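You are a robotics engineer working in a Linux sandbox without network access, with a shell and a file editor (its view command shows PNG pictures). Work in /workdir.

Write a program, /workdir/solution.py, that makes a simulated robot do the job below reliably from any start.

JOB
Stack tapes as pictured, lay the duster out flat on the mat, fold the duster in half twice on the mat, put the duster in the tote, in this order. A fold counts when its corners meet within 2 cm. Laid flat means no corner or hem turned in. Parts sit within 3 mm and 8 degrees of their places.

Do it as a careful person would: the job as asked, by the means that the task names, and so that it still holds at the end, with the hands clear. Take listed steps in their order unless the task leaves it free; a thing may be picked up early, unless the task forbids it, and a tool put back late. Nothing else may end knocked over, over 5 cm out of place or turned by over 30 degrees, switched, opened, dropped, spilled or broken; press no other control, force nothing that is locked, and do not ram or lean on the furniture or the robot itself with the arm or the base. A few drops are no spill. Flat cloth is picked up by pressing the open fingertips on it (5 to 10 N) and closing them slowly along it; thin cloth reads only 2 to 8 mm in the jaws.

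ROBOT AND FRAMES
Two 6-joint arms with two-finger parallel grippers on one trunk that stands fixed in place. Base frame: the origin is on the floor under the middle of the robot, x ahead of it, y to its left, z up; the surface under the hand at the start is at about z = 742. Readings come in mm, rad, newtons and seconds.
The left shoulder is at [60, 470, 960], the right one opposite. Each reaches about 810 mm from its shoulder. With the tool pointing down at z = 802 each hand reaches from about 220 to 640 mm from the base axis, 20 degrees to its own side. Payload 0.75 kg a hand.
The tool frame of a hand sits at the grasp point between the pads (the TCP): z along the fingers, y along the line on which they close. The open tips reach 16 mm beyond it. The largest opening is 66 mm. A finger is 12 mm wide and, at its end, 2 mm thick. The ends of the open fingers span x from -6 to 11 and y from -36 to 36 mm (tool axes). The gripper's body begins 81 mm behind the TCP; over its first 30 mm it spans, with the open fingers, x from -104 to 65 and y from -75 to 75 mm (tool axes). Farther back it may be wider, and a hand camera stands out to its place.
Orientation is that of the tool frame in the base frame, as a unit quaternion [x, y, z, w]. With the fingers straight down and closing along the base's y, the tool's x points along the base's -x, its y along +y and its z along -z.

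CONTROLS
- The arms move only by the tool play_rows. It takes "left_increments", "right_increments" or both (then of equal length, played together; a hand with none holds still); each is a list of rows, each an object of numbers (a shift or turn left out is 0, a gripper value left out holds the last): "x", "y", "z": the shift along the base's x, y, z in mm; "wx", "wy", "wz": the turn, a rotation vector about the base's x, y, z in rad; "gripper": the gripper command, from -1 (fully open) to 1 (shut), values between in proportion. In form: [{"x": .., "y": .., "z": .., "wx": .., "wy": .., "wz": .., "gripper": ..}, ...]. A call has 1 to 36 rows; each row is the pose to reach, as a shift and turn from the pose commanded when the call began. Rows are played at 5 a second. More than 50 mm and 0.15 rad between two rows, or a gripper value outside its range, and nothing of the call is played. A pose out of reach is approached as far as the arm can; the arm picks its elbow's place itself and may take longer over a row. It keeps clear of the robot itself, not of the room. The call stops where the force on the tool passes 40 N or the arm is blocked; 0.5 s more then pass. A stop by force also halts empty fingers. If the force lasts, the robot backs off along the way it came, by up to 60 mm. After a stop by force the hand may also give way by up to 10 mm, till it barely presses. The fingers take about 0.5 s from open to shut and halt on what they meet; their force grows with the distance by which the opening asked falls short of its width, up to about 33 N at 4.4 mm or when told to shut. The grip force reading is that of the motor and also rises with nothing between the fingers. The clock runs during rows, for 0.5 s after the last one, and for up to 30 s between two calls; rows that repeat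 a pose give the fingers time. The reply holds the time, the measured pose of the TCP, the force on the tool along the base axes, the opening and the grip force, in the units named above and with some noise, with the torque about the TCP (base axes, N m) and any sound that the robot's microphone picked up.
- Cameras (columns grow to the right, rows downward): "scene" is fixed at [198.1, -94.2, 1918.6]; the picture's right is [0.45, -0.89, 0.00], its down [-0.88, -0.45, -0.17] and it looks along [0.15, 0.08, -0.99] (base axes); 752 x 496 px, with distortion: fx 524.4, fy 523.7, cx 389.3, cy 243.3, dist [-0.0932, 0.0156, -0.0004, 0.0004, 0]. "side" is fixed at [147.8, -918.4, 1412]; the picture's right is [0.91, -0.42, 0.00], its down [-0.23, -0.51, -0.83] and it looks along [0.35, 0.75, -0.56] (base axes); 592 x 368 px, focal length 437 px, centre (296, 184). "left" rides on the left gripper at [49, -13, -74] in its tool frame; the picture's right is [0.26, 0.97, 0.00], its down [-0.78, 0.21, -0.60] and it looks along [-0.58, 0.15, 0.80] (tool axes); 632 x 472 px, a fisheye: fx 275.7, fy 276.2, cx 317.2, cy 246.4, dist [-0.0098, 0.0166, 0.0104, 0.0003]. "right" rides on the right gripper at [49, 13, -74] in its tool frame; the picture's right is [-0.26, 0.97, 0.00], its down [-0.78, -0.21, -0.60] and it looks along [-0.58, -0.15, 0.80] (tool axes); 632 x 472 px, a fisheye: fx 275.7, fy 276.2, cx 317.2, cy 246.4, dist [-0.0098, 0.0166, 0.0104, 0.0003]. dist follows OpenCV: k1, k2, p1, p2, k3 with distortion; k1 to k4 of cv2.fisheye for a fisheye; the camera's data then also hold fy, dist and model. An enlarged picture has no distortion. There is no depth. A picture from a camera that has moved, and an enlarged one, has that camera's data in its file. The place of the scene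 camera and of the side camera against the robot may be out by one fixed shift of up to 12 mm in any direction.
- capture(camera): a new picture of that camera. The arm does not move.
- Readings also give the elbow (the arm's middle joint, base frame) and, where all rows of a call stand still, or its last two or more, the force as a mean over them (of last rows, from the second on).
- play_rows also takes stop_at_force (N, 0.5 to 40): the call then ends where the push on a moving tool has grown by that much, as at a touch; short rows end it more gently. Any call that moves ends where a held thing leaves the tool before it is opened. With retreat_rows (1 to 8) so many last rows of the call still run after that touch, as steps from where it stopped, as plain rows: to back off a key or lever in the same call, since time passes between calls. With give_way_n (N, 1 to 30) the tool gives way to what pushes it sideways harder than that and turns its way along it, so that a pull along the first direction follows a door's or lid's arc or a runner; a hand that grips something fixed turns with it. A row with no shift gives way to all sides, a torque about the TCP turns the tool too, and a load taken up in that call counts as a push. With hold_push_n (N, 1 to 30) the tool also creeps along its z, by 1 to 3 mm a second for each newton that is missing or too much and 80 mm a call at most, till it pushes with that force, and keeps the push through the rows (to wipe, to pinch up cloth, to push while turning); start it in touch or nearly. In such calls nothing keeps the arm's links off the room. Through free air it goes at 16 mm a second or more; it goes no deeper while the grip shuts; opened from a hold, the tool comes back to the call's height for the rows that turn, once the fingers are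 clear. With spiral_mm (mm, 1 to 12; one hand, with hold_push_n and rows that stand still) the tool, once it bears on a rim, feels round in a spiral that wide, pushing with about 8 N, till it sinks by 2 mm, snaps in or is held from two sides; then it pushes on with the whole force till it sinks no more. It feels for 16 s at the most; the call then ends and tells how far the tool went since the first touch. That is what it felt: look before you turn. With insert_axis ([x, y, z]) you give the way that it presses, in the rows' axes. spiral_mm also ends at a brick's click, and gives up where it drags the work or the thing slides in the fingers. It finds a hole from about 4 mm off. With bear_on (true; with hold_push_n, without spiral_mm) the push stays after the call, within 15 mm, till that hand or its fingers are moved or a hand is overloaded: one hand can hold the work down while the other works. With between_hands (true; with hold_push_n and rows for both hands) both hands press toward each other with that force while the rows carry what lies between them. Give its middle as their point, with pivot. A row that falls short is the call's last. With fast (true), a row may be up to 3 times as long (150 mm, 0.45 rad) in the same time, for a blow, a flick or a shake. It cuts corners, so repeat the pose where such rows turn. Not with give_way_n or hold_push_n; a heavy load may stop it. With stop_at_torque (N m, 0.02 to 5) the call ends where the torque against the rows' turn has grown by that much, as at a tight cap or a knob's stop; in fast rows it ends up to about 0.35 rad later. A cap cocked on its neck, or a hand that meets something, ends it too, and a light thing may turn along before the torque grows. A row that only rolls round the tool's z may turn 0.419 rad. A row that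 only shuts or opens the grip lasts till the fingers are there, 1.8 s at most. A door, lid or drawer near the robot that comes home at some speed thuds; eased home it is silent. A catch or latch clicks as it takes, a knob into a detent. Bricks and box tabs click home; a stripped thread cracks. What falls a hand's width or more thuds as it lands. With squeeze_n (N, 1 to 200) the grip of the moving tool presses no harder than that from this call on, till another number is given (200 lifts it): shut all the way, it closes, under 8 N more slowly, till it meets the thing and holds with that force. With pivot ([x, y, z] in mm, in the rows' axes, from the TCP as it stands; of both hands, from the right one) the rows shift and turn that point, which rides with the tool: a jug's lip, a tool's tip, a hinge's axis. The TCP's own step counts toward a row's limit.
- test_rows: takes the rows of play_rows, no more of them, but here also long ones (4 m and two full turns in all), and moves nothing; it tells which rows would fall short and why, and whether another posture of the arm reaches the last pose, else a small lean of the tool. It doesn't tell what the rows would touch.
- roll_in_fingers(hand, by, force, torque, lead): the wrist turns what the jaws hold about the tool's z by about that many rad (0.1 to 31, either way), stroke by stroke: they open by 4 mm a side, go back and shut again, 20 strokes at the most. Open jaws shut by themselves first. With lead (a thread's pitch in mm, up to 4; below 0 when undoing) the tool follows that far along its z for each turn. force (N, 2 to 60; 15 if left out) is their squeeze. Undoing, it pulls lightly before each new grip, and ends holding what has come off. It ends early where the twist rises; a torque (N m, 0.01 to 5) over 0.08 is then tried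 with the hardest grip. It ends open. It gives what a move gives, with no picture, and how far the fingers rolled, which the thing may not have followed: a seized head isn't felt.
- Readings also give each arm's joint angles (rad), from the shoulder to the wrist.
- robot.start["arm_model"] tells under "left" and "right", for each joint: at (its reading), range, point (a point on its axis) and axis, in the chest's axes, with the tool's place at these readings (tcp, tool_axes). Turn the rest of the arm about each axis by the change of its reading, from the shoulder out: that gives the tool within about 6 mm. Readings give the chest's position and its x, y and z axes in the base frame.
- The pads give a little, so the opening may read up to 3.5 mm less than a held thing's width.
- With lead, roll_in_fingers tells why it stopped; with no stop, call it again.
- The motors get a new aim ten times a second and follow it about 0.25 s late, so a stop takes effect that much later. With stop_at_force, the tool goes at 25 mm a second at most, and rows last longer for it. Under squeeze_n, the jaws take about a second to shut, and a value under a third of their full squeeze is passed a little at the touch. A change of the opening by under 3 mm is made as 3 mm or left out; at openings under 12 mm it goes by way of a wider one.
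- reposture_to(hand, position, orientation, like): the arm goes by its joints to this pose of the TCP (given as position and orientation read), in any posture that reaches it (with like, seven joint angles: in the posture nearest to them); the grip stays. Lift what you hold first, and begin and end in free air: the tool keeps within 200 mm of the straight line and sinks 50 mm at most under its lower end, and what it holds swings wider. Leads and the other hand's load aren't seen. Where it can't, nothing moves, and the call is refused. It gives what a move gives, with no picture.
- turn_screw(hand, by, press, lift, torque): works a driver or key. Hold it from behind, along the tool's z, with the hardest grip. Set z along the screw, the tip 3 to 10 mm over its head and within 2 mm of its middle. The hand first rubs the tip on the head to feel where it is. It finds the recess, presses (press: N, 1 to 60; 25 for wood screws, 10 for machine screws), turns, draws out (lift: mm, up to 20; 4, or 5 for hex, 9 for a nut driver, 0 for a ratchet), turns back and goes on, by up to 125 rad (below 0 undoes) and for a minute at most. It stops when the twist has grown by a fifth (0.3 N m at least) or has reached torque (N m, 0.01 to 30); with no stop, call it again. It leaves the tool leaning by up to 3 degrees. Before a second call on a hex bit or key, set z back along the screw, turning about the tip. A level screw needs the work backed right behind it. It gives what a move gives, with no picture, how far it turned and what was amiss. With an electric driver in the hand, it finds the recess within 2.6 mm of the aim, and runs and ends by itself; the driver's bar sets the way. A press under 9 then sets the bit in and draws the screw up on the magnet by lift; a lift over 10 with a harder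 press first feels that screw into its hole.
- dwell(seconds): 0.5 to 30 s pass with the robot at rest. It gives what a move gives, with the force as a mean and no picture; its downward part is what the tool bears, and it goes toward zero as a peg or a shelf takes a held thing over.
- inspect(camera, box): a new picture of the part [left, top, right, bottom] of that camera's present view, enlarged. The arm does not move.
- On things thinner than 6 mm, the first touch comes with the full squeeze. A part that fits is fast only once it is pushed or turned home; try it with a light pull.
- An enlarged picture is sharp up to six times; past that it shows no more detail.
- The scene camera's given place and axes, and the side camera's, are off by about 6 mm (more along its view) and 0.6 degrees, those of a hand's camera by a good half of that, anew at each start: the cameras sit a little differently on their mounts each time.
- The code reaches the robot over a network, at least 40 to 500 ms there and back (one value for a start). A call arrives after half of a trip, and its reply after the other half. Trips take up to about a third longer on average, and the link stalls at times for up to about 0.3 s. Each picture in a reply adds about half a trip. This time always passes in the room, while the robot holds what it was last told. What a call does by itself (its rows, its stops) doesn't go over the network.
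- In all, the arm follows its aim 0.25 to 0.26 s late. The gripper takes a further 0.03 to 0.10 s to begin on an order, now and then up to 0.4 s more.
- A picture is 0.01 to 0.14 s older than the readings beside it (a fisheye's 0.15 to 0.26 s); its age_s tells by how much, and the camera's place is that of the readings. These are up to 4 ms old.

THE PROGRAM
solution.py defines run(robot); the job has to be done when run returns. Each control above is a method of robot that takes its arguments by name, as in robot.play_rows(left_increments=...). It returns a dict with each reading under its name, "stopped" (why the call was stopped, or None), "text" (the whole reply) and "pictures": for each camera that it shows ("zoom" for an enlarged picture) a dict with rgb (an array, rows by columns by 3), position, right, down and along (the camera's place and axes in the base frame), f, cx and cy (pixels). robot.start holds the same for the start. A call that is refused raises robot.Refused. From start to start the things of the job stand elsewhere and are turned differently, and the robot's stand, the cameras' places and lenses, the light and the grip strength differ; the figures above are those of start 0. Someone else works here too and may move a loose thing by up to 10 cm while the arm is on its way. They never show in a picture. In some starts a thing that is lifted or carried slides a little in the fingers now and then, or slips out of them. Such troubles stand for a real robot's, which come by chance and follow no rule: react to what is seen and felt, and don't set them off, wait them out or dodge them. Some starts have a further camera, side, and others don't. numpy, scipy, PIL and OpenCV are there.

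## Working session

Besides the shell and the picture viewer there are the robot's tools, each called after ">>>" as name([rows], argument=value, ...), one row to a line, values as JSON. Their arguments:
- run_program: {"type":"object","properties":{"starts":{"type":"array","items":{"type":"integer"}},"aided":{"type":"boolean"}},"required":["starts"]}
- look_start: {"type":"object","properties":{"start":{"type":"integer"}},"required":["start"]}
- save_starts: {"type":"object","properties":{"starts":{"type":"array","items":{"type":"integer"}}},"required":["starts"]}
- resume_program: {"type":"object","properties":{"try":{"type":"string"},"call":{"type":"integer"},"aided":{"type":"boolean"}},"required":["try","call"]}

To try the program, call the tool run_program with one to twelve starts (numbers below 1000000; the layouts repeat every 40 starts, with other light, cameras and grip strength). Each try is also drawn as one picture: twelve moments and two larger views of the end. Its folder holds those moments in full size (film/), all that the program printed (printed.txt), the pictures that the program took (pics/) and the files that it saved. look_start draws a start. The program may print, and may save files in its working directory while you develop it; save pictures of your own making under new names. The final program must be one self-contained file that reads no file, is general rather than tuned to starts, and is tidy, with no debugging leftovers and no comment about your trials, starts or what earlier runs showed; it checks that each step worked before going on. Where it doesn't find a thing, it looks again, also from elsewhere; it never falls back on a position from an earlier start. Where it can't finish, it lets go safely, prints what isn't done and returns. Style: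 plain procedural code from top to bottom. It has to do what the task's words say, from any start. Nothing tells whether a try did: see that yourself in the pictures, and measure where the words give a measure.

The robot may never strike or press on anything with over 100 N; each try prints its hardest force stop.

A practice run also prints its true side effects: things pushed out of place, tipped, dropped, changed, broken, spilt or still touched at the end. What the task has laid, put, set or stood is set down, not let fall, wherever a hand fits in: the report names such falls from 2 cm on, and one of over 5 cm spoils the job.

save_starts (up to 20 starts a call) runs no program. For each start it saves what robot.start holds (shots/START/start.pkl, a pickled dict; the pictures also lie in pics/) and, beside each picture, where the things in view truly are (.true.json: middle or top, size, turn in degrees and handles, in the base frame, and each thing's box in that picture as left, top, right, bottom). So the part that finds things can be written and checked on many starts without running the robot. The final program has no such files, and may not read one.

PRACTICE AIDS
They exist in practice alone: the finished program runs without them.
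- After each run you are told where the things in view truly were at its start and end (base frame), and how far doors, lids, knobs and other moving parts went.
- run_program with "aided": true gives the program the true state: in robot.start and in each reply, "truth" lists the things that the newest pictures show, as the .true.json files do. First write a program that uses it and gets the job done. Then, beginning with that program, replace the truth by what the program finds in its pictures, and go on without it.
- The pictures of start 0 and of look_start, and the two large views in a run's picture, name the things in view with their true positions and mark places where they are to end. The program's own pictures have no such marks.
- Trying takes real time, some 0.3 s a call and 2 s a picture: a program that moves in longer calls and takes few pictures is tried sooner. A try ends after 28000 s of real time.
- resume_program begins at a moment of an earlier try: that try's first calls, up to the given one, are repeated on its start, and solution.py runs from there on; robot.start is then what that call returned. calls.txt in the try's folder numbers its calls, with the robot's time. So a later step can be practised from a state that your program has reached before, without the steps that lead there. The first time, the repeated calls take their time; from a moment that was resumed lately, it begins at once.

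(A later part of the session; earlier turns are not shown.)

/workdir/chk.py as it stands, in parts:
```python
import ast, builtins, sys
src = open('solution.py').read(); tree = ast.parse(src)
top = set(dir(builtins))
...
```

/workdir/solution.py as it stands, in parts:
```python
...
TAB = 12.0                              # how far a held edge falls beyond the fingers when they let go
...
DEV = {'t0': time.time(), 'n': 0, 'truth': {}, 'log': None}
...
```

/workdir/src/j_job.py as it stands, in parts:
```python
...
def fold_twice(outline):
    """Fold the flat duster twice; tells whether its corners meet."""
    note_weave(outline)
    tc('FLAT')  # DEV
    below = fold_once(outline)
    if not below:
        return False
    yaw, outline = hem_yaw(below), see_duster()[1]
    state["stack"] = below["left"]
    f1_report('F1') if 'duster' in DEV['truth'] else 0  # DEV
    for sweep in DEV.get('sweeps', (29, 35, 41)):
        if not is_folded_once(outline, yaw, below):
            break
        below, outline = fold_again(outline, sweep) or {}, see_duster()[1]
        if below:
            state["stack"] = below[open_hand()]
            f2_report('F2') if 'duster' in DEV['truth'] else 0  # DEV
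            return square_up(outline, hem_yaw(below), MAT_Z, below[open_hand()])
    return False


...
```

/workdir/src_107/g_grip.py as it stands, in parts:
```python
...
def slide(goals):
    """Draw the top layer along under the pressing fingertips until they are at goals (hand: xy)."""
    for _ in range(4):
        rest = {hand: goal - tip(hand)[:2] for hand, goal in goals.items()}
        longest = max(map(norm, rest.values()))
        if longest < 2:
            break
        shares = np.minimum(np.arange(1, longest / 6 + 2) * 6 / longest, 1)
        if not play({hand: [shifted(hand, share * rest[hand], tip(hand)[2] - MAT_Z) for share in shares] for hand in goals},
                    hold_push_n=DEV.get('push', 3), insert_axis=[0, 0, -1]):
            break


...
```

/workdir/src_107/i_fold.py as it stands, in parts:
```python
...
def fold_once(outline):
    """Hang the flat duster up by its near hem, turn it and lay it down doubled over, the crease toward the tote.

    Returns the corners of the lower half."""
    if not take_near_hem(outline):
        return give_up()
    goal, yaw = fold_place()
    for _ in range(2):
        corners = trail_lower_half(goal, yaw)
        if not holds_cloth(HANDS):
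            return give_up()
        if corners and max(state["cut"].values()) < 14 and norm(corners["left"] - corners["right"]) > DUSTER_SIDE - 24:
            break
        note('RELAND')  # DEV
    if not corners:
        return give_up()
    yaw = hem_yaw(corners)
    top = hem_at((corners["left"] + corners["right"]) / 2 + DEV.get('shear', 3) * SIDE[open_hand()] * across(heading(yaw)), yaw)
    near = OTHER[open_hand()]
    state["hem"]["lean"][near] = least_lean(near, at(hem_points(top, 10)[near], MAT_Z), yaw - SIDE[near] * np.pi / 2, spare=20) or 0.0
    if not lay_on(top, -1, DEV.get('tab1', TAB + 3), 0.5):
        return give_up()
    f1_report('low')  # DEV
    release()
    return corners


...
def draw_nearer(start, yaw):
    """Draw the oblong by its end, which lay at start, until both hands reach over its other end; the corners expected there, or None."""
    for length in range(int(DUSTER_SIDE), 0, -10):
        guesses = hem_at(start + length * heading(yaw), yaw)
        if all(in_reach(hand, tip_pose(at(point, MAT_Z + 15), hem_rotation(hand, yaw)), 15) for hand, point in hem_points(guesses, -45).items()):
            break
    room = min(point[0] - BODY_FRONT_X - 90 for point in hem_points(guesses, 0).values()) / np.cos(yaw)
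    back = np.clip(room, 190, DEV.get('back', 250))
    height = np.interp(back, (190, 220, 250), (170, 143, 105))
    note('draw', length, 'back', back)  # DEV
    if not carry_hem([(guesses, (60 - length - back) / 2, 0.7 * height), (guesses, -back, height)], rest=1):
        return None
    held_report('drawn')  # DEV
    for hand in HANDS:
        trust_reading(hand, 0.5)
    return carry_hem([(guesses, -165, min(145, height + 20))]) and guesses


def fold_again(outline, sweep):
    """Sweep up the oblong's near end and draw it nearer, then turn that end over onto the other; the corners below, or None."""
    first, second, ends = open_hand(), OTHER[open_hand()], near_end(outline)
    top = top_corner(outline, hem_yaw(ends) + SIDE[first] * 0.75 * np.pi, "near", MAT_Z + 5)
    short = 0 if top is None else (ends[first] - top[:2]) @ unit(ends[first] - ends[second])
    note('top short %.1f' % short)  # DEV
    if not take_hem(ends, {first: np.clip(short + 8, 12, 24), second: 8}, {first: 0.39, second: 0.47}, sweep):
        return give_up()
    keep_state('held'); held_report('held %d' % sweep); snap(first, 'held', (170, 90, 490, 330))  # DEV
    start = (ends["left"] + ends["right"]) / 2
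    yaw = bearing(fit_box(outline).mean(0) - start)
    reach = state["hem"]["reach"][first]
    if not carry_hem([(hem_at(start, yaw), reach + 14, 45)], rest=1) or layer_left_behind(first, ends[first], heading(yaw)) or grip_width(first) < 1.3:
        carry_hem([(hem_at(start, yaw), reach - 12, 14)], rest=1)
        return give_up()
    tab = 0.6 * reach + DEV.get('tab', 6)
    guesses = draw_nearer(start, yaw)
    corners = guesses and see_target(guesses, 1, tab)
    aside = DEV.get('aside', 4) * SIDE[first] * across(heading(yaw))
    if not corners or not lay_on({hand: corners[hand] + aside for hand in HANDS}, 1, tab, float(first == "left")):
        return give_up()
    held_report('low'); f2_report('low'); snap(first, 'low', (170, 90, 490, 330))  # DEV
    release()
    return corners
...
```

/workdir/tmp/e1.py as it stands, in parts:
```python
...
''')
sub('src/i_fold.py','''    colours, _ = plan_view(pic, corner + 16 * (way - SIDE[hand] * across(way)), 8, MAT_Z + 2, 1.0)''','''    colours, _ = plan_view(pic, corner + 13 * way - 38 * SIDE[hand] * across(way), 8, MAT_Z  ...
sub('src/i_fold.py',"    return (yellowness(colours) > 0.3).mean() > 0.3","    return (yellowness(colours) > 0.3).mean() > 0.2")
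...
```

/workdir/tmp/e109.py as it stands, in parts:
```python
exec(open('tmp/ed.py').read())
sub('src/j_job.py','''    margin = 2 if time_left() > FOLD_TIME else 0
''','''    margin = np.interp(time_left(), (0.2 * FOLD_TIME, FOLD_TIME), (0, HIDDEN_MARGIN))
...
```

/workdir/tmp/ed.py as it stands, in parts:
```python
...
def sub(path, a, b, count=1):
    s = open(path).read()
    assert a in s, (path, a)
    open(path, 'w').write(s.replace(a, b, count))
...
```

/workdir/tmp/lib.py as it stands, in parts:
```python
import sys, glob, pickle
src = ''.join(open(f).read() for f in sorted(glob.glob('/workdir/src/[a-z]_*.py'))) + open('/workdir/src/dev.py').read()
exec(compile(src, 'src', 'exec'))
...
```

```bash
cd /workdir; grep -v "# DEV$" src/b_geom.py src/c_arm.py -h
```

```text
# ---------------------------------------------------------------- geometry

def unit(v):
    v = np.asarray(v, float)
    return v / np.maximum(np.linalg.norm(v, axis=-1, keepdims=True), 1e-9)


def norm(v):
    return np.linalg.norm(v, axis=-1)


def turn(rotvec):
    return cv2.Rodrigues(np.asarray(rotvec, float))[0]


def turn_between(start, end):
    return Rotation.from_matrix(end @ start.T).as_rotvec()


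def wrap(angle, period=2 * np.pi):
    return (angle + period / 2) % period - period / 2


def bearing(v):
    return np.arctan2(v[1], v[0])


def heading(yaw):
    return np.array([np.cos(yaw), np.sin(yaw)])


def across(v):
    """The plane vector turned a quarter turn to the left."""
    return np.array([-v[1], v[0]])


def at(xy, z):
    return np.array([xy[0], xy[1], z], float)


def tool(yaw, lean=0.0, toward=None):
    """Fingers pointing down and closing across the bearing yaw, then leaned toward a bearing (yaw if none)."""
    upright = np.column_stack([at(-heading(yaw), 0), at(across(heading(yaw)), 0), -UP])
    return turn(at(-lean * across(heading(yaw if toward is None else toward)), 0)) @ upright


def tilt_of(rotation):
    """The rotation vector by which a tool leans from pointing straight down."""
    axis = np.cross(-UP, rotation[:, 2])
    return unit(axis) * np.arctan2(norm(axis), -rotation[2, 2])


def yaw_of(rotation):
    """The yaw of a tool rotation once its lean is taken out."""
    return bearing(-(turn(-tilt_of(rotation)) @ rotation)[:2, 0])


def tip_pose(point, rotation):
    """The tool pose that has its fingertips at point."""
    return np.asarray(point, float) - rotation @ TIP, rotation


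def line(start, end, count):
    return list(np.linspace(start, end, count + 1)[1:])


def blend(start, end, share):
    return (start[0] + share * (end[0] - start[0]),
            turn(share * turn_between(start[1], end[1])) @ start[1])


# ---------------------------------------------------------------- cameras

def given_pose(pic):
    u, _, v = np.linalg.svd(np.column_stack([pic["right"], pic["down"], pic["along"]]))
    return np.array(pic["position"], float), u @ v


def project(pic, points, pose=None):
    """Pixels at which points appear."""
    place, axes = pose or pic["pose"]
    x, y, z = ((np.atleast_2d(points) - place) @ axes).T
    if pic.get("model") == "fisheye":
        radius = np.maximum(np.hypot(x, y), 1e-9)
        angle = np.arctan2(radius, z)
        scale = angle * np.polyval(np.r_[pic["dist"][::-1], 1], angle ** 2) / radius
        x, y = x * scale, y * scale
    else:
        x, y = x / np.maximum(z, 1), y / np.maximum(z, 1)
        if "dist" in pic:
            k1, k2, p1, p2, k3 = pic["dist"]
            r2 = np.minimum(x * x + y * y, 2.0)
            scale = 1 + r2 * (k1 + r2 * (k2 + r2 * k3))
            x, y = (x * scale + 2 * p1 * x * y + p2 * (r2 + 2 * x * x),
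                    y * scale + 2 * p2 * x * y + p1 * (r2 + 2 * y * y))
    return np.column_stack([pic["f"] * x + pic["cx"], pic.get("fy", pic["f"]) * y + pic["cy"]])


def sample(image, pixels):
    """Values of a one-channel image at pixels (..., 2); NaN outside it."""
    return map_coordinates(image, [pixels[..., 1], pixels[..., 0]], order=1, cval=np.nan)


def smooth(image, sigma):
    return cv2.GaussianBlur(image.astype(np.float32), (0, 0), sigma)


def plan_view(pic, middle, half, z, step):
    """The picture redrawn on the level z: rows run along x, columns along y, step mm a pixel.

    Returns the colours (negative where the picture ends) and the place of pixel (0, 0)."""
    half = np.broadcast_to(half, 2)
    origin = np.asarray(middle, float)[:2] - half
    x, y = np.meshgrid(*[origin[i] + step * np.arange(int(2 * half[i] / step) + 1) for i in (0, 1)], indexing="ij")
    pixels = project(pic, np.column_stack([x.ravel(), y.ravel(), np.full(x.size, z)]))
    pixels = pixels.reshape(*x.shape, 2).astype(np.float32)
    colours = cv2.remap(pic["rgb"].astype(np.float32), pixels, None, cv2.INTER_LINEAR, borderValue=(-1, -1, -1))
    return colours, origin


def edge_normals(pic, points, tangents, outward, pose):
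    """Pixels of points on an edge and the picture's unit normals there, pointing outward."""
    pixels = project(pic, points, pose)
    along = unit(project(pic, points + 0.1 * tangents, pose) - pixels)
    normals = np.column_stack([along[:, 1], -along[:, 0]])
    sense = np.sign(((project(pic, points + 0.1 * outward, pose) - pixels) * normals).sum(1))
    return pixels, normals * sense[:, None]


def strongest_steps(pixels, normals, width, strength):
    """Where, within width pixels along each normal, strength(lines of pixels) peaks, and how high."""
    offsets = np.arange(-width - 3, width + 3.01, 0.5)
    score = np.nan_to_num(strength(pixels[:, None] + offsets[None, :, None] * normals[:, None]))
    best = np.clip(score.argmax(1), 1, score.shape[1] - 2)
    before, peak, after = (score[np.arange(len(best)), best + i] for i in (-1, 0, 1))
    shift = np.clip(0.5 * (before - after) / np.minimum(before - 2 * peak + after, -1e-6), -1, 1)
    return pixels + (offsets[6:-6][best] + 0.5 * shift)[:, None] * normals, peak


def rise(values):
    """The growth over one pixel along the lines that strongest_steps samples."""
    return values[:, 7:-5] - values[:, 5:-7]


def edge_misfit(pic, edge, pose):
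    points, pixels, normals = edge
    return ((project(pic, points, pose) - pixels) * normals).sum(1)


def look(camera):
    """A new picture, with the camera's calibrated pose under "pose"."""
    pic = dict(state["robot"].capture(camera=camera)["pictures"][camera])
    if camera in HANDS:
        pic["given"], pic["read"] = given_pose(pic), read_pose(camera)
        pic["joints"] = joint_axes(camera, pic["read"])
        pic["pose"] = hand_camera_pose(pic, state["errors"][camera])
    else:
        pic["pose"] = state.get("scene_pose") or given_pose(pic)
    return pic


def look_closely(middle, radius):
    """An enlarged scene picture of all that lies within radius of the point middle."""
    scene = state["scene"]
    ring = [middle + at(radius * heading(a), 0) for a in np.linspace(0, 2 * np.pi, 16)]
    pixels = project(scene, np.array(ring))
    size = scene["rgb"].shape[1::-1]
    box = np.r_[np.clip(pixels.min(0), 0, size), np.clip(pixels.max(0), 0, size)]
    pic = dict(state["robot"].inspect(camera="scene", box=[int(v) for v in box])["pictures"]["zoom"])
    pic["pose"] = state["scene_pose"]
    return pic


# ---------------------------------------------------------------- the arms

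def read_pose(hand):
    reading = state["reading"]
    return (np.array(reading[hand + "_position"], float),
            Rotation.from_quat(reading[hand + "_orientation"]).as_matrix())


def time_left():
    return TIME_LIMIT - state["reading"]["time_s"]


def grip_width(hand):
    return state["reading"][hand + "_grip_width"]


def upper_arm_angles(hand, pose):
    """Wrist place from the shoulder and the upper arm's angle over the level, elbow up."""
    wrist = pose[0] - WRIST_TO_TCP * pose[1][:, 2] - state["shoulder"][hand]
    span = norm(wrist)
    bend = np.arccos(np.clip((UPPER_ARM ** 2 + span ** 2 - FOREARM ** 2) / (2 * UPPER_ARM * span), -1, 1))
    return wrist, np.arcsin(wrist[2] / span) + bend


def joint_axes(hand, pose):
    """A point on each joint's axis and the axis, from the shoulder out."""
    shoulder = state["shoulder"][hand]
    wrist, slope = upper_arm_angles(hand, pose)
    out = unit(wrist[:2])
    level = at(across(out), 0)
    elbow = UPPER_ARM * at(np.cos(slope) * out, np.sin(slope))
    forearm = unit(wrist - elbow)
    pitch = unit(np.cross(forearm, pose[1][:, 2]) + 0.01 * level)
    return [(shoulder, UP), (shoulder, level), (shoulder + elbow, level), (shoulder + wrist, forearm),
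            (shoulder + wrist, pitch * np.sign(pitch @ level)), (shoulder + wrist, pose[1][:, 2])]


def arm_error(joints, errors):
    """The rigid move (rotation, shift) from where the hand is read to where it is.

    errors: six joint offsets, the turn and shift of the arm's foot, the shift and turn of the camera."""
    rotation, shift = np.eye(3), np.zeros(3)
    turns = [(point, axis * angle) for (point, axis), angle in zip(joints, errors[:6])]
    for point, rotvec in turns[::-1] + [(joints[0][0], errors[6:9])]:
        step = turn(rotvec)
        rotation, shift = step @ rotation, step @ (shift - point) + point
    return rotation, shift + errors[9:12]


def mounted(pose, errors):
    return pose[0] + pose[1] @ errors[12:15], pose[1] @ turn(errors[15:18])


def hand_camera_pose(pic, errors):
    rotation, shift = arm_error(pic["joints"], errors)
    place, axes = mounted(pic["given"], errors)
    return rotation @ place + shift, rotation @ axes


def where(hand):
    """The hand's true pose."""
    pose = read_pose(hand)
    rotation, shift = arm_error(joint_axes(hand, pose), state["errors"][hand])
    return rotation @ pose[0] + shift, rotation @ pose[1]


def tip(hand):
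    place, rotation = where(hand)
    return place + rotation @ TIP


def as_read(hand, pose):
    """What the motors read when the hand is truly at pose."""
    guess = pose
    for _ in range(2):
        rotation, shift = arm_error(joint_axes(hand, guess), state["errors"][hand])
        guess = rotation.T @ (pose[0] - shift), rotation.T @ pose[1]
    return guess


def stretch_left(wrist):
    """How much farther the wrist may go from the shoulder with the elbow still safely bent."""
    return 588 - 0.1 * max(0.0, wrist[2]) - norm(wrist)


def in_reach(hand, pose, spare=0.0):
    wrist, slope = upper_arm_angles(hand, as_read(hand, pose))
    return 170 < norm(wrist[:2]) and stretch_left(wrist) > spare and slope > 0.19


def clear_of_body(pose):
    """Whether the gripper keeps clear of the plate on which the arms stand."""
    points = pose[0] + GRIPPER_HULL @ pose[1].T
    return not ((points[:, 0] < BODY_FRONT_X + 18) & (points[:, 2] < BODY_TOP_Z + 12)).any()


def outward(hand, point):
    """The bearing of point from the hand's shoulder."""
    return bearing(np.asarray(point)[:2] - state["shoulder"][hand][:2])


def least_lean(hand, point, yaw, toward=None, most=0.8, spare=0.0):
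    """The smallest lean with which the fingertips reach point, or None."""
    for lean in np.arange(0, most + 0.01, 0.04):
        if in_reach(hand, tip_pose(point, tool(yaw, lean, toward)), spare):
            return lean
    return None


def leaning(hand, point, rotation):
    """The pose with the fingertips at point in this rotation, leaned outward as far as it takes to reach."""
    axis = at(-across(heading(outward(hand, point))), 0)
    for lean in np.arange(0, 1.3, 0.04):
        pose = tip_pose(point, turn(lean * axis) @ rotation)
        if in_reach(hand, pose, 4):
            break
    return pose


def reaching(hand, point, yaw=None, lean=0.0):
    """The pose with the fingertips at point that leans outward by lean, or by as much more as it takes."""
    toward = outward(hand, point)
    return leaning(hand, point, tool(toward if yaw is None else yaw, lean, toward))


# ---------------------------------------------------------------- moving

def grip_value(width):
    return float(np.clip(1 - 2 * width / OPENING, -1, 1))


def bent(hand, pose):
    """The read pose, drawn in where it would stretch the elbow straight."""
    wrist = upper_arm_angles(hand, pose)[0]
    return pose[0] + min(0.0, stretch_left(wrist) + 2) * unit(wrist), pose[1]


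def bend_elbow(hand):
    """Bend an elbow that has sunk straight, from where the arm can follow no rows."""
    place, rotation = read_pose(hand)
    wrist = upper_arm_angles(hand, (place, rotation))[0]
    joints = list(state["reading"][hand + "_joint angles"])
    joints[3] = 1.0
    goal = place + (stretch_left(wrist) - 25) * unit(wrist) + 50 * UP
    try:
        state["reading"] = state["robot"].reposture_to(hand=hand, position=goal.tolist(), like=joints,
                                                       orientation=Rotation.from_matrix(rotation).as_quat().tolist())
    except state["robot"].Refused as refusal:
        print("The %s elbow stays straight:" % hand, refusal)
    state["aim"][hand] = read_pose(hand)


def play(paths, widths=None, **options):
    """Play the paths (hand: one true pose a row). widths: hand: opening, one for all rows or one a row."""
    count = len(next(iter(paths.values())))
    rows = []
    for index in range(count):
        last = rows[-1][1] if rows else state["aim"]
        poses = {hand: bent(hand, as_read(hand, path[index])) for hand, path in paths.items()}
        parts = 1 + int(max(max(norm(poses[hand][0] - last[hand][0]) / 49, norm(turn_between(last[hand][1], poses[hand][1])) / 0.147)
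                            for hand in paths))
        rows += [(index, {hand: blend(last[hand], poses[hand], (part + 1) / parts) for hand in paths}) for part in range(parts)]
    for first in range(0, len(rows), 36):
        arguments = {hand + "_increments": [] for hand in paths}
        for index, poses in rows[first:first + 36]:
            for hand, pose in poses.items():
                place, rotation = state["aim"][hand]
                row = dict(zip(("x", "y", "z", "wx", "wy", "wz"), np.r_[pose[0] - place, turn_between(rotation, pose[1])].tolist()))
                if widths and hand in widths:
                    row["gripper"] = grip_value(np.broadcast_to(widths[hand], count)[index])
                arguments[hand + "_increments"].append(row)
        state["reading"] = state["robot"].play_rows(**arguments, **options)
        stopped = state["reading"]["stopped"] or "out of reach" in state["reading"]["text"]
        for hand in paths:
            state["aim"][hand] = read_pose(hand) if stopped or "hold_push_n" in options else poses[hand]
        straight = [hand for hand in paths if state["reading"][hand + "_joint angles"][3] < 0.3]
        for hand in straight:
            bend_elbow(hand)
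        if stopped or straight:
            return False
    return True


def aimed(hand):
    """The true pose that the hand was last sent to."""
    pose = state["aim"][hand]
    rotation, shift = arm_error(joint_axes(hand, pose), state["errors"][hand])
    return rotation @ pose[0] + shift, rotation @ pose[1]


def move(routes, step=35.0, rest=0, widths=None, **options):
    """Take the hands through their poses (hand: list of poses) together, step mm a row at most.

    The wrist turns the way that keeps it off its end stops."""
    def spelled_out(hand, pose):
        ahead = outward(hand, pose[0])
        return np.r_[pose[0], tilt_of(pose[1]), ahead + wrap(yaw_of(pose[1]) - ahead)]

    paths = {hand: [spelled_out(hand, aimed(hand))] for hand in routes}
    for leg in range(max(len(route) for route in routes.values())):
        ends = {hand: spelled_out(hand, route[min(leg, len(route) - 1)]) for hand, route in routes.items()}
        ways = [ends[hand] - paths[hand][-1] for hand in routes]
        count = int(max(max(norm(way[:3]) / step, norm(way[3:]) / 0.12) for way in ways)) + 1
        for hand in routes:
            paths[hand] += line(paths[hand][-1], ends[hand], count)
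    return play({hand: [(row[:3], turn(row[3:6]) @ tool(row[6])) for row in path[1:] + path[-1:] * rest]
                 for hand, path in paths.items()}, widths, **options)


def trust_reading(hand, share=1.0):
    """Take the hand's present lag behind its command as lasting, so that the next move makes up for it."""
    state["aim"][hand] = blend(state["aim"][hand], read_pose(hand), share)


def settle(poses, tolerance=1.5, height_tolerance=4.0, tries=4):
    """Correct the hands (hand: pose) until friction leaves them close to these poses."""
    for _ in range(tries):
        off = {hand: where(hand)[0] - pose[0] for hand, pose in poses.items()}
        late = [hand for hand in poses if norm(off[hand][:2]) > tolerance or abs(off[hand][2]) > height_tolerance]
        if not late:
            break
        for hand in late:
            trust_reading(hand)
        move({hand: [poses[hand]] for hand in late}, rest=1)


def set_grip(widths, rows=2, **options):
    return play({hand: [aimed(hand)] * rows for hand in widths}, widths, **options)


def raised(pose, height):
    return pose[0] + height * UP, pose[1]


def parked(hand):
    """A pose beside the work, out of the scene camera's way."""
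    return np.array([300.0, 540.0 * SIDE[hand] - 40, 1000.0]), tool(0.0)


def park(hands=HANDS):
    routes = {}
    for hand in hands:
        place, rotation = aimed(hand)
        if norm(place - parked(hand)[0]) > 40:
            over = place + rotation @ TIP
            clear = reaching(hand, at(over, max(over[2], 890)), yaw_of(rotation))
            routes[hand] = [clear, parked(hand)]
    close = norm(tip("left") - tip("right")) < 420
    for group in [[hand] for hand in sorted(routes, key=lambda hand: tip(hand)[0])] if close else [list(routes)] * bool(routes):
        move({hand: routes[hand] for hand in group}, step=45, widths={hand: OPENING for hand in group})
        for hand in group:
            trust_reading(hand, 0.7)
```

```bash
cd /workdir; grep -v "# DEV$" src/e_tapes.py -h
```

```text
# ---------------------------------------------------------------- seeing the tapes and the tote

def colour_of(rgb):
    """A colour's name, by its hue, which glare does not change."""
    red, green, blue = rgb - rgb.min()
    if max(red, green, blue) < (0.38 if blue > max(red, green) else 0.17) * (rgb.max() + 20):
        return "black"
    return "blue" if blue > max(red, green) else "green" if green > 2 * red else "red" if red > 2.5 * green else "yellow"


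def circle(centre, radius, rotation=np.eye(3), count=48):
    angles = np.linspace(0, 2 * np.pi, count, endpoint=False)
    return centre + radius * np.column_stack([np.cos(angles), np.sin(angles), 0 * angles]) @ rotation.T


def colour_around(pic, centre):
    """The colour of most of the face of a tape whose top has this centre."""
    pixels = project(pic, circle(centre, 23.5))
    colours = np.column_stack([sample(smooth(pic["rgb"][..., i], 1), pixels) for i in range(3)])
    names = [colour_of(rgb) for rgb in colours if np.isfinite(rgb).all()] or [None]
    return max(set(names), key=names.count)


def core_shade(colours):
    """Brightness in which a tape's cardboard core stands out from its face, whatever its colour."""
    return np.log(np.maximum(colours.min(-1), 0) + 15)


def peg_shade(colours):
    """Brightness in which the peg's top stands out from the chamfer round it."""
    return 3 * np.log(np.maximum(colours[..., :2].mean(-1), 0) + 15)


def tape_evidence(shade_at):
    """Along one radius: a core brighter than the hole, and either brighter than the face or a rim further out."""
    hole, core, face, rim, beyond = (shade_at(radius) for radius in (13.9, 16.7, 19.5, 26.5, 31.5))
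    return np.clip(core - hole, -0.3, 0.3) + np.clip(np.maximum(core - face, abs(rim - beyond) - abs(face - rim)), -0.3, 0.3)


def held_tape_evidence(shade_at):
    """Along one radius: a core brighter than the face, whatever shows through the hole."""
    return np.clip(2 * (shade_at(16.7) - shade_at(19.3)), -0.6, 0.6)


def peg_evidence(shade_at):
    """Along one radius: an even top, a darker chamfer and then something else."""
    middle, top, chamfer, beyond = (shade_at(radius) for radius in (7.5, 10.0, 12.7, 15.6))
    return 1.3 * np.clip(top - chamfer - abs(middle - top), -0.3, 0.3) + 0.7 * np.minimum(abs(beyond - chamfer), 0.3)


def find_rings(pic, shade, evidence, middle, half, z, least=0.33):
    """Centres of the round things on the level z near middle that give evidence all round, best first."""
    step, margin = 0.8, 42
    colours, origin = plan_view(pic, middle, np.add(half, margin * step), z, step)
    values = shade(smooth(colours, 0.6))
    rows, columns = np.subtract(values.shape, 2 * margin)

    def shifted(offset):
        row, column = margin + np.round(offset / step).astype(int)
        return values[row:row + rows, column:column + columns]

    score = smooth(np.mean([evidence(lambda radius: shifted(radius * heading(angle)))
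                            for angle in np.linspace(0, 2 * np.pi, 24, endpoint=False)], axis=0), 0.8)
    peaks = np.argwhere((score > least) & (score == cv2.dilate(score, np.ones((51, 51), np.uint8))))
    return [at(origin + step * (peak + margin), z) for peak in sorted(peaks, key=lambda peak: -score[tuple(peak)])]


def fit_ring(pic, shade, radius, centre, rotation, freedoms):
    """Refine the pose of a circle that is bright within; freedoms lists the shifts (0 to 2) and turns (3 to 5) to vary."""
    values = smooth(shade(pic["rgb"].astype(np.float32)), 1.0)

    def posed(free):
        change = np.zeros(6)
        change[freedoms] = free
        return centre + rotation @ change[:3], rotation @ turn(change[3:] / 20)

    def contrast(free):
        place, axes = posed(free)
        inner, outer = (sample(values, project(pic, circle(place, radius + gap, axes))) for gap in (-0.6, 0.6))
        return np.nan_to_num(np.tanh(1.5 * (inner - outer))).mean()

    free = np.zeros(len(freedoms))
    for size in (2.0, 0.7):
        simplex = np.vstack([free, free + size * np.eye(len(free))])
        free = minimize(lambda v: -contrast(v), free, method="Nelder-Mead",
                        options=dict(initial_simplex=simplex, xatol=0.03, fatol=1e-4)).x
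    return (*posed(free), contrast(free))


def find_tapes(pic, middle, half, least=0.33):
    """The centre of each tape's top, by colour."""
    tapes = {}
    for centre in find_rings(pic, core_shade, tape_evidence, middle, half, MAT_Z + TAPE_HEIGHT - 1, least):
        tapes.setdefault(colour_around(pic, centre), centre)
    return tapes


def find_tote(pic):
    """The tote's middle and the yaw of its long side, or None."""
    colours, origin = plan_view(pic, on_mat(0, -335), 330, TOTE_RIM_Z, 2.0)
    red, green, blue = np.moveaxis(colours, -1, 0)
    mask = ((blue - red > 0.3 * (blue + 15)) & (blue > green)).astype(np.uint8)
    mask = cv2.morphologyEx(mask, cv2.MORPH_OPEN, np.ones((2, 2), np.uint8))
    for contour in cv2.findContours(mask, cv2.RETR_EXTERNAL, cv2.CHAIN_APPROX_SIMPLE)[0]:
        middle, size, angle = cv2.minAreaRect((origin + 2 * contour[:, 0, ::-1] - 1).astype(np.float32))
        if np.allclose(sorted(size)[::-1], 2 * TOTE_HALF, atol=22):
            return np.array(middle), wrap(np.radians(angle + 90 * (size[1] > size[0])), np.pi)
    return None


def tote_point(x, y):
    middle, yaw = state["tote"]
    return middle + x * heading(yaw) + y * across(heading(yaw))


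def see_tote():
    """Clear the view and note where the tote stands now."""
    park()
    for pic in (lambda: look("scene"), lambda: look_closely(at(on_mat(0, -335), MAT_Z), 330), lambda: look("right")):
        state["tote"] = find_tote(pic())
        if state["tote"]:
            return
    raise Unfinished("the tote was not found")


def is_stacked(level):
    """Whether the tape of this level shows on the peg."""
    top = at(tote_point(-PEG_OFFSET, 0), TOTE_FLOOR_Z + (level + 1) * TAPE_HEIGHT)
    return colour_around(look_closely(top, 90), top) == TAPE_ORDER[level]


def see_tapes(colour):
    """The loose tapes, searched for until the one of this colour is among them; last as a faint ring, which a tilted one gives."""
    tapes = {}
    for camera, y, least in (("scene", 330, 0.33), ("scene", -160, 0.33), ("left", 350, 0.33), ("left", 80, 0.33),
                             ("right", -100, 0.33), ("right", -335, 0.33), ("scene", 330, 0.22), ("scene", -160, 0.22)):
        middle = at(on_mat(0, y), MAT_Z)
        if camera in HANDS:
            move({camera: [reaching(camera, at(on_mat(0, y), 940))]}, step=45, rest=2)
        found = find_tapes(look(camera) if camera in HANDS else look_closely(middle, 330), middle, (220, 290), least)
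        tapes = {**{name: top for name, top in found.items() if norm(top[:2] - tote_point(-PEG_OFFSET, 0)) > 30}, **tapes}
        park()
        if colour in tapes:
            break
    return tapes


# ---------------------------------------------------------------- stacking the tapes

def handover_spot():
    """A place on the mat that both hands reach."""
    return np.array([on_mat(-130, 0)[0], state["shoulder"]["right"][1] + 455])


def tape_grip(hand, top, obstacles):
    """The rotation in which the hand can take the tape with most room for its fingers, or None."""
    obstacles = obstacles[norm(obstacles - top[:2]) > TAPE_RADIUS + 3]
    spot = at(handover_spot(), MAT_Z)
    needed = least_lean(hand, spot, outward(hand, spot), spare=30) if hand == "left" else 0.0
    options = []
    for twist in np.linspace(-1.5, 1.5, 21):
        yaw = outward(hand, top) + twist
        least = least_lean(hand, at(top, MAT_Z), yaw, most=0.6, spare=14)
        if least is None:
            continue
        room = min(norm(obstacles - top[:2] - side * 36 * across(heading(yaw))).min() for side in (-1, 1))
        for back in np.arange(0, 0.81, 0.1):        # close to the robot's body the hand has to lean away from it
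            pose = tip_pose(at(top, MAT_Z), tool(yaw, max(least, needed) - back))
            if clear_of_body(pose) and in_reach(hand, pose):
                options.append((max(0, 17 - room) + 2 * abs(twist) + 5 * least + 25 * back, yaw, max(least, needed) - back))
                break
    return tool(*min(options)[1:]) if options else None


def solids_round(colour, tapes):
    """Points on the tote's walls and on the rims of the other tapes."""
    walls = [(-160, -115), (160, -115), (160, 115), (-160, 115), (-160, -115), (-70, -115), (-70, 115)]
    parts = [line(tote_point(*a), tote_point(*b), 60) for a, b in zip(walls, walls[1:])]
    parts.append(circle(at(tote_point(-PEG_OFFSET, 0), 0), TAPE_RADIUS)[:, :2])
    return np.vstack(parts + [circle(top, TAPE_RADIUS)[:, :2] for name, top in tapes.items() if name != colour])


def obstacles_round(colour, tapes):
    """Points on the outline of everything that a finger should not land on."""
    duster = cloth_outline(state["scene"], on_mat(0, 100), (260, 560))
    return np.vstack([solids_round(colour, tapes)] + ([] if duster is None else [duster]))


def drag_free(hand, top, solids):
    """With shut fingers in its hole, draw a tape off the solid that it leans on."""
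    rotation, away = tape_grip(hand, top, solids), unit(top[:2] - solids[norm(solids - top[:2]).argmin()])
    if rotation is None:
        return
    move({hand: [reaching(hand, at(top, 880), yaw_of(rotation)), tip_pose(at(top, MAT_Z + 60), rotation)]}, rest=1, widths={hand: 0.0})
    settle({hand: tip_pose(at(top, MAT_Z + 50), rotation)}, 2.0, 5.0, 2)
    trust_reading(hand)
    move({hand: [tip_pose(at(top, MAT_Z + 14), rotation)]}, step=10, rest=1, stop_at_force=15)
    move({hand: [shifted(hand, 44 * away, tip(hand)[2] - MAT_Z)]}, step=10, rest=1)
    move({hand: [shifted(hand, 0, 70)]}, step=15)


def holds_tape(hand):
    return 50 < grip_width(hand) < 61


def held_tape(hand):
    """The pose of the held tape's top."""
    place, rotation = where(hand)
    return place + rotation @ state["held"][0], rotation @ state["held"][1]


def note_held_tape(hand, top, axes):
    place, rotation = where(hand)
    state["held"] = rotation.T @ (top - place), rotation.T @ axes


def measure_held_tape(hand, pic):
    """See how the tape sits in the fingers now."""
    top, axes = held_tape(hand)
    guesses = [centre for drop in (0, 4, 8, 12, -4)
               for centre in find_rings(pic, core_shade, held_tape_evidence, top, 14, top[2] - drop)[:1]]
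    fits = [fit_ring(pic, core_shade, CORE_RADIUS, centre, axes, [0, 1, 2, 4]) for centre in guesses]
    if fits:
        note_held_tape(hand, *max(fits, key=lambda fit: fit[2])[:2])


def tape_pose(hand, xy, z):
    """The hand's pose that holds the tape level over xy with its underside at z."""
    rotation = turn(outward(hand, xy) * UP) @ state["held"][1].T
    return at(xy, z + TAPE_HEIGHT) - rotation @ state["held"][0], rotation


def carry_tape(hand, stops, step=30.0, rest=0, **options):
    """Take the tape through stops (xy, underside); tells whether it is still held."""
    move({hand: [tape_pose(hand, *stop) for stop in stops]}, step, rest, **options)
    return holds_tape(hand)


def underside(hand):
    return held_tape(hand)[0][2] - TAPE_HEIGHT


def pick_tape(hand, colour, tapes):
    """Grip the tape across its rim; tells whether that worked."""
    for _ in range(4):
        top = tapes[colour]
        rotation = tape_grip(hand, top, obstacles_round(colour, tapes))
        if rotation is None:
            return False
        route = [reaching(hand, at(top, 860), yaw_of(rotation))] if tip(hand)[2] > 860 else []
        move({hand: route + [tip_pose(top + 42 * UP, rotation)]}, rest=1, widths={hand: OPENING})
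        seen = find_tapes(look(hand), top, 130)
        if colour not in seen:
            return False
        tapes.update(seen)
        if norm(seen[colour] - top) < 10:
            break
    else:
        return False
    top = tapes[colour]
    grip = at(top[:2] + 1.5 * heading(outward(hand, top)), top[2] - 15)
    trust_reading(hand)
    move({hand: [tip_pose(grip + 25 * UP, rotation)]}, step=12, rest=1)
    settle({hand: tip_pose(grip + 23 * UP, rotation)}, 2.0, 5.0, 2)
    trust_reading(hand)
    move({hand: [tip_pose(grip, rotation)]}, step=12, rest=1, stop_at_force=20)
    if tip(hand)[2] > grip[2] + 6:
        return False
    set_grip({hand: 0.0}, 3)
    note_held_tape(hand, top, turn(yaw_of(rotation) * UP))
    return holds_tape(hand)


def lower_tape(hand, xy, z):
    """Lower the held tape until its underside rests at z; tells whether it got there."""
    for _ in range(3):
        state["aim"][hand][0][2] = read_pose(hand)[0][2]
        if not carry_tape(hand, [(xy, z - 1.5)], 10, 1, stop_at_force=20):
            return False
        if underside(hand) < z + 3:
            return True
    return False


def hand_over_tape():
    """The left hand sets its tape down where the right one reaches it, or else where it can take it afresh; that place, or None."""
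    spot, here = handover_spot(), held_tape("left")[0][:2]
    if not in_reach("left", tape_pose("left", spot, MAT_Z)):
        spot = on_mat(-100, 150)
    if not carry_tape("left", [(here, MAT_Z + 50), ((spot[0], 0.7 * here[1] + 0.3 * spot[1]), MAT_Z + 42), (spot, MAT_Z + 30)], rest=1):
        return None
    measure_held_tape("left", look("left"))
    lower_tape("left", spot, MAT_Z)
    return spot if holds_tape("left") else None
def put_tape_down(hand):
    """Set the held tape down on the mat, coming from above."""
    here, spot = held_tape(hand)[0][:2], handover_spot()
    if carry_tape(hand, [(here, PEG_TOP_Z + 30), (spot, PEG_TOP_Z + 30), (spot, MAT_Z + 25)]):
        lower_tape(hand, spot, MAT_Z)


def find_peg():
    """With a tape in the right hand, look straight down on the peg; its place, or None."""
    rough = tote_point(-PEG_OFFSET, 0)
    view, here = rough + 45 * heading(outward("right", rough)), held_tape("right")[0][:2]
    beside = view + unit(here - view) * min(norm(here - view), 170)
    way = [(here, MAT_Z + 50), (beside, MAT_Z + 60)] if underside("right") < PEG_TOP_Z else []
    if not carry_tape("right", way + [(beside if way else here, PEG_TOP_Z + 35), (view, PEG_TOP_Z + 24)], rest=1):
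        return None
    pic = look("right")
    measure_held_tape("right", pic)
    for centre in find_rings(pic, peg_shade, peg_evidence, rough, 20, PEG_TOP_Z):
        return fit_ring(pic, peg_shade, PEG_TOP_RADIUS, centre, np.eye(3), [0, 1])[0][:2]
    return None


def thread_tape(level):
    """Slide the right hand's tape down the peg onto the stack; tells whether it got there."""
    for _ in range(4):
        peg = find_peg()
        if not holds_tape("right"):
            return False
        if peg is None:
            carry_tape("right", [(on_mat(-100, -100), PEG_TOP_Z + 30)])
            state["tote"] = find_tote(look("scene")) or state["tote"]
            continue
        trust_reading("right")
        carry_tape("right", [(peg, PEG_TOP_Z + 12)], 20, 1)
        settle({"right": tape_pose("right", peg, PEG_TOP_Z + 7)}, 1.2, 4.0, 3)
        trust_reading("right")
        if not carry_tape("right", [(peg, PEG_TOP_Z - 12)], 7, 1, stop_at_force=15):
            return False
        if underside("right") < PEG_TOP_Z - 7 and lower_tape("right", peg, TOTE_FLOOR_Z + level * TAPE_HEIGHT):
            return True
        carry_tape("right", [(held_tape("right")[0][:2], PEG_TOP_Z + 40)], 15)
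    if holds_tape("right"):
        put_tape_down("right")
    return False


def leave_tape(hand):
    """Open the hand and lift it straight off."""
    if grip_width(hand) < 62:
        set_grip({hand: OPENING}, 2)
    here, yaw = tip(hand), yaw_of(aimed(hand)[1])
    move({hand: [raised(aimed(hand), 40), reaching(hand, at(here, max(here[2] + 40, 875)), yaw)]}, step=25)


def stack_tape(level):
    colour, threaded = TAPE_ORDER[level], False
    for _ in range(10):
        see_tote()
        if threaded and is_stacked(level):
            return
        state["scene"], threaded = look("scene"), False
        tapes = see_tapes(colour)
        if colour not in tapes:
            if is_stacked(level):       # it has slipped out of the fingers onto the peg
                return
            raise Unfinished("the %s tape was not found" % colour)
        top, solids = tapes[colour], solids_round(colour, tapes)
        hand = "left" if least_lean("right", at(top, MAT_Z), outward("right", top), most=0.2, spare=8) is None else "right"
        if norm(solids - top[:2]).min() < TAPE_RADIUS - 5:
            drag_free(hand, top, solids)
            continue
        if hand == "left":
            spot = hand_over_tape() if pick_tape("left", colour, tapes) else None
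            leave_tape("left")
            if spot is None or norm(spot - handover_spot()) > 1:
                continue
            tapes[colour] = at(spot, MAT_Z + TAPE_HEIGHT)
            park()
        threaded = pick_tape("right", colour, tapes) and thread_tape(level)
        leave_tape("right")
    raise Unfinished("the %s tape could not be put on the peg" % colour)
```

```bash
cd /workdir; grep -v "# DEV$" src/d_calib.py -h
```

```text
# ---------------------------------------------------------------- the mat and the calibration

def on_mat(x, y):
    """The place x ahead of and y to the left of the mat's middle, along the mat's own edges."""
    middle, yaw = state["mat"]
    return middle + x * heading(yaw) + y * across(heading(yaw))


def mat_outline(mat):
    """Points on the mat's rim, with the rim's direction and its outward normal."""
    middle, yaw = mat
    axes = np.array([heading(yaw), across(heading(yaw))])
    corners = middle + (MAT_HALF * [[-1, -1], [1, -1], [1, 1], [-1, 1]]) @ axes
    shares = np.linspace(0.03, 0.97, 24)
    points = np.array([at(a + s * (b - a), MAT_Z) for a, b in zip(corners, np.roll(corners, -1, 0)) for s in shares])
    tangents = np.repeat(unit(np.c_[np.roll(corners, -1, 0) - corners, np.zeros(4)]), len(shares), 0)
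    return points, tangents, np.cross(tangents, UP)


def mat_edge(pic, pose, width, mat=None):
    """The mat's rim as the picture shows it: grey within, bright without."""
    dim, strong = smooth(pic["rgb"].min(2), 0.8), smooth(pic["rgb"].max(2), 0.8)
    white = np.percentile(dim, 88)

    def strength(lines):
        low, high = sample(dim, lines), sample(strong, lines)
        inside, outside = low[:, :-12], low[:, 12:]
        fits = (inside > 0.15 * white) & (inside < 0.68 * outside) & (outside > 0.45 * white)
        return rise(low) * (fits & (high[:, :-12] < 1.7 * inside))

    points, tangents, normals = mat_outline(mat or state["mat"])
    pixels, normals = edge_normals(pic, points, tangents, normals, pose)
    pixels, height = strongest_steps(pixels, normals, width, strength)
    seen = height > 0.04 * white
    return points[seen], pixels[seen], normals[seen]


def find_mat(pic):
    """The mat's middle and yaw: the grey rectangle with bright table all round."""
    step = 4.0
    colours, origin = plan_view(pic, (500, 0), 700, MAT_Z, step)
    grey = np.log(np.maximum(colours.min(2), 0) + 15)
    half = np.round(MAT_HALF / step).astype(int)
    centre = (grey.shape[1] - 1) / 2
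    best = (-np.inf,)
    for yaw in np.radians(np.arange(-45, 46, 2)):
        warp = cv2.getRotationMatrix2D((centre, centre), -np.degrees(yaw), 1)
        turned = cv2.warpAffine(grey, warp, grey.shape[::-1], borderMode=cv2.BORDER_REPLICATE)
        bands = cv2.blur(turned, (2 * half[1], 3)), cv2.blur(turned, (3, 2 * half[0]))
        contrasts = [np.roll(bands[axis], side * (half[axis] + 2), axis) - np.roll(bands[axis], side * (half[axis] - 2), axis)
                     for axis in (0, 1) for side in (-1, 1)]
        score = (np.mean(contrasts, axis=0) + np.min(contrasts, axis=0)) / 2
        row, column = np.unravel_index(score.argmax(), score.shape)
        if score.max() > best[0]:
            column, row = cv2.invertAffineTransform(warp) @ (column, row, 1)
            best = (score.max(), origin + step * np.array([row, column]), yaw)
    if best[0] < 0.25:
        return None
    values = np.r_[best[1], best[2]]
    for width in (8, 4):
        _, pixels, normals = edge = mat_edge(pic, pic["pose"], width, (values[:2], values[2]))
        local = (edge[0][:, :2] - values[:2]) @ np.array([heading(values[2]), across(heading(values[2]))]).T

        def misfit(v):
            places = v[:2] + local @ np.array([heading(v[2]), across(heading(v[2]))])
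            return edge_misfit(pic, (np.c_[places, np.full(len(places), MAT_Z)], pixels, normals), pic["pose"])

        if len(pixels) < 40:
            return None
        values = least_squares(misfit, values, loss="soft_l1", x_scale=[1, 1, 0.005]).x
    return values[:2], values[2]


def calibrate_scene():
    """Find the mat, then set the scene camera's pose so that the mat's rim fits its enlarged picture."""
    for _ in range(3):
        state["scene"] = look("scene")
        state["mat"] = find_mat(state["scene"])
        if state["mat"]:
            break
    else:
        raise Unfinished("the mat was not found")
    place, axes = state["scene_pose"] = state["scene"]["pose"]
    middle = at(state["mat"][0], MAT_Z)
    pic = look_closely(middle, 280)

    def posed(v):
        return middle + turn(v[3:]) @ (place - middle) + v[:3], turn(v[3:]) @ axes

    values = np.zeros(6)
    for width in (10, 4):
        edge = mat_edge(pic, posed(values), width)
        values = least_squares(lambda v: np.r_[edge_misfit(pic, edge, posed(v)), v[:3] / 20, v[3:] / 0.012],
                               values, loss="soft_l1", f_scale=0.5, x_scale=[1] * 3 + [0.002] * 3).x
    state["scene"]["pose"] = state["scene_pose"] = posed(values)


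def finger_outline():
    """Points on the edges of the open fingers that the hand camera sees against the room (tool frame)."""
    points, tangents, normals = [], [], []
    for side in (-1, 1):
        edges = [((0, 33 * side, 16), (1, 0, 0), (0, -side, 0), np.linspace(2, 8, 6)),
                 ((0, 33 * side, 16), (-0.356, 0.097 * side, -1), (0, -side, 0), np.linspace(3, 28, 8)),
                 ((9.8, 34.9 * side, 16), (0.197, 0.448 * side, -1), (1, 0, 0), np.linspace(3, 25, 8))]
        for start, tangent, normal, distances in edges:
            points += [np.add(start, np.multiply(tangent, d)) for d in distances]
            tangents += [tangent] * len(distances)
            normals += [normal] * len(distances)
    return np.array(points), np.array(tangents, float), np.array(normals, float)


def camera_in_tool(pic):
    place, rotation = pic["read"]
    return rotation.T @ (pic["given"][0] - place), rotation.T @ pic["given"][1]


def finger_edge(pics):
    """The fingers' edges in a hand's pictures, which tell how the camera sits on its mount."""
    pic = pics[-1]
    grey = smooth(np.sort([p["rgb"].mean(2) for p in pics], axis=0)[-2:].mean(0), 0.7)
    place, axes = camera_in_tool(pic)
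    points, tangents, normals = finger_outline()
    shifts = np.mgrid[-12:12.1:1, -12:12.1:1, -12:12.1:2].reshape(3, -1).T @ axes.T
    seen = [sample(np.log(grey + 10), project(pic, ((points + side * normals)[None] - shifts[:, None]).reshape(-1, 3),
                                              (place, axes))) for side in (1.2, -1.2)]
    pose = place + shifts[np.nan_to_num(seen[0] - seen[1]).reshape(len(shifts), -1).mean(1).argmax()], axes
    pixels, normals = edge_normals(pic, points, tangents, normals, pose)
    pixels, _ = strongest_steps(pixels, normals, 6, lambda lines: rise(sample(grey, lines)))
    return pic, (points, pixels, normals)


ERROR_SPREAD = np.array([0.012] * 3 + [0.035] * 3 + [0.008, 0.008, 0.015] + [15, 15, 4] + [4] * 3 + [0.006] * 3)


def fit_errors(hand, slack=0.5):
    """Fit the arm's errors to all that its camera has seen of the mat's rim and of the fingers."""
    def misfit(scaled):
        errors = scaled * ERROR_SPREAD
        parts = [edge_misfit(pic, pic["edge"], hand_camera_pose(pic, errors)) for pic in state["views"][hand]]
        if hand in state["fingers"]:
            pic, edge = state["fingers"][hand]
            parts.append(0.5 * edge_misfit(pic, edge, mounted(camera_in_tool(pic), errors)))
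        misses = np.concatenate(parts)
        return np.r_[slack * np.sign(misses) * np.sqrt(np.log1p((misses / slack) ** 2)), 0.5 * scaled]

    state["errors"][hand] = ERROR_SPREAD * least_squares(misfit, state["errors"][hand] / ERROR_SPREAD, max_nfev=15).x


def calibrate_hand(hand):
    """Look at the mat from several poses and fit the arm's errors."""
    side = SIDE[hand]
    views = state["views"][hand]
    for x, y, height, twist, lean in ((-150, 150, 230, 0.0, 0.0), (-160, 130, 140, -0.9, 0.0), (-160, -20, 150, -0.3, 0.3),
                                      (-60, 60, 190, 0.5, 0.45), (-40, 180, 130, 0.9, 0.0), (20, 150, 150, 0.0, 0.3)):
        point = at(on_mat(x, side * y), MAT_Z + height)
        yaw = outward(hand, point) - side * twist
        move({hand: [reaching(hand, point, yaw, lean)]}, step=45, rest=4, widths={hand: OPENING})
        trust_reading(hand, 0.3)
        views.append(look(hand))
    state["fingers"][hand] = finger_edge(views)
    for width in (45, 25, 10, 4):
        for pic in views:
            pic["edge"] = mat_edge(pic, hand_camera_pose(pic, state["errors"][hand]), width)
        fit_errors(hand, max(0.6, width / 6))
    misses = np.concatenate([edge_misfit(pic, pic["edge"], hand_camera_pose(pic, state["errors"][hand])) for pic in views])
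    return (abs(misses) < 1.5).sum() > 150


def begin(robot):
    state.clear()
    start = robot.start
    state.update(robot=robot, reading=start, missed=[], bunched=False, cut={}, fingers={}, views={hand: [] for hand in HANDS},
                 errors={hand: np.zeros(18) for hand in HANDS},
                 shoulder={hand: np.add(start["chest position"], start["arm_model"][hand]["point"][1]) for hand in HANDS})
    state["aim"] = {hand: read_pose(hand) for hand in HANDS}


def calibrate():
    park()
    calibrate_scene()
    for hand in HANDS:
        if not any(calibrate_hand(hand) for _ in range(2)):
            raise Unfinished("the %s hand could not be calibrated" % hand)
        park([hand])
    shift = at(np.mean([state["errors"][hand][9:11] for hand in HANDS], axis=0), 0)      # how far the scene camera's place is out
    state["mat"] = state["mat"][0] - shift[:2], state["mat"][1]
    state["scene"]["pose"] = state["scene_pose"] = state["scene_pose"][0] - shift, state["scene_pose"][1]
    for hand in HANDS:
        state["errors"][hand][9:12] -= shift
```

```bash
cd /workdir; grep -E "Stopped|EXC" runs/10[2-7]_*/printed.txt | sed 's/printed.txt//' | cut -c1-140 | grep -v "laid flat"; grep -c "" /dev/null; grep -l "laid flat" runs/10[2-7]_*/printed.txt | cut -c6-8 | uniq -c; grep -n "limit" src/dev.py src/[a-j]_*.py src_104/h_spread.py | head; cat runs/107_start201/printed.txt | tail -5
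```

```text
runs/102_start89/:Stopped: the mat was not found
runs/103_start120/:Stopped: the red tape could not be put on the peg
runs/105_start8/:EXC Unfinished('the red tape could not be put on the peg') (1055, 'stack_tape')
0
     10 102
     10 103
      7 104
      2 107
src/c_arm.py:10:    if time.time() - DEV['t0'] > DEV.get('limit', 1e9): return -1e4  # DEV
src_104/h_spread.py:202:        if time.time() - DEV['t0'] > DEV.get('limit', 1e9): break  # DEV
The fold's corners were not seen to meet.
The duster was not seen to lie folded in the tote.
Stopped: the duster could not be laid flat
Not done: lay the duster flat; fold the duster twice; put the duster in the tote
```

```bash
cd /workdir; cat > tmp/e110.py <<'E'
exec(open('tmp/ed.py').read())
sub('src/g_grip.py',"hold_push_n=DEV.get('push', 3)","hold_push_n=3",2)
sub('src/i_fold.py',"DEV.get('shear', 3)","3")
sub('src/i_fold.py',"DEV.get('tab1', TAB + 3)","TAB + 3")
sub('src/i_fold.py',"DEV.get('back', 250)","250")
sub('src/i_fold.py',"DEV.get('tab', 6)","6")
sub('src/i_fold.py',"DEV.get('aside', 4)","4")
sub('src/j_job.py',"DEV.get('sweeps', (29, 35, 41))","(29, 35, 41)")
E
python3 tmp/e110.py
cat > clean.py <<'E'
import glob,re
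s=''.join(open(f).read() for f in sorted(glob.glob('src/[a-z]_*.py')))
s=''.join(l for l in s.splitlines(True) if not l.rstrip().endswith('# DEV'))
s=re.sub(r'\n+(?=(def |class |# -----))','\n\n\n',s)
s=re.sub(r'(# -----[^\n]*)\n+',r'\1\n\n',s)
open('solution.py','w').write(s.rstrip()+'\n')
E
python3 clean.py; python3 -m py_compile solution.py; python3 chk.py 1; grep -nE "DEV|note\(|keep|truth|pickle|open\(" solution.py; wc solution.py; awk 'length>140' solution.py | wc -l; awk '{print length}' solution.py | sort -n | tail -3; ls shots | wc -l; ls runs/102_start89/pics | head
```

```text
unused set()
55:    return v / np.maximum(np.linalg.norm(v, axis=-1, keepdims=True), 1e-9)
315:    """Whether the gripper keeps clear of the plate on which the arms stand."""
417:    The wrist turns the way that keeps it off its end stops."""
1251:    """How far two hands lean toward each other so that their bodies keep apart with the fingertips span apart."""
1255:def keep_apart(left, right):
1654:                if all(pair) and keep_apart(*(tip_pose(at(plan[1], MAT_Z), plan[2]) for plan in pair)):
1755:    """The hand's rotation on a hem: closing across it, and leaning along it so that the wrists keep apart."""
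2117:            steps[:] = [] if neat else ["keep the duster's corners within 2 cm of each other in the tote"]
  2150  12757 100286 solution.py
7
151
152
156
20
000_left.json
000_left.png
000_right.json
000_right.png
000_scene.json
000_scene.png
000_side.json
000_side.png
004_scene.json
004_scene.png
```

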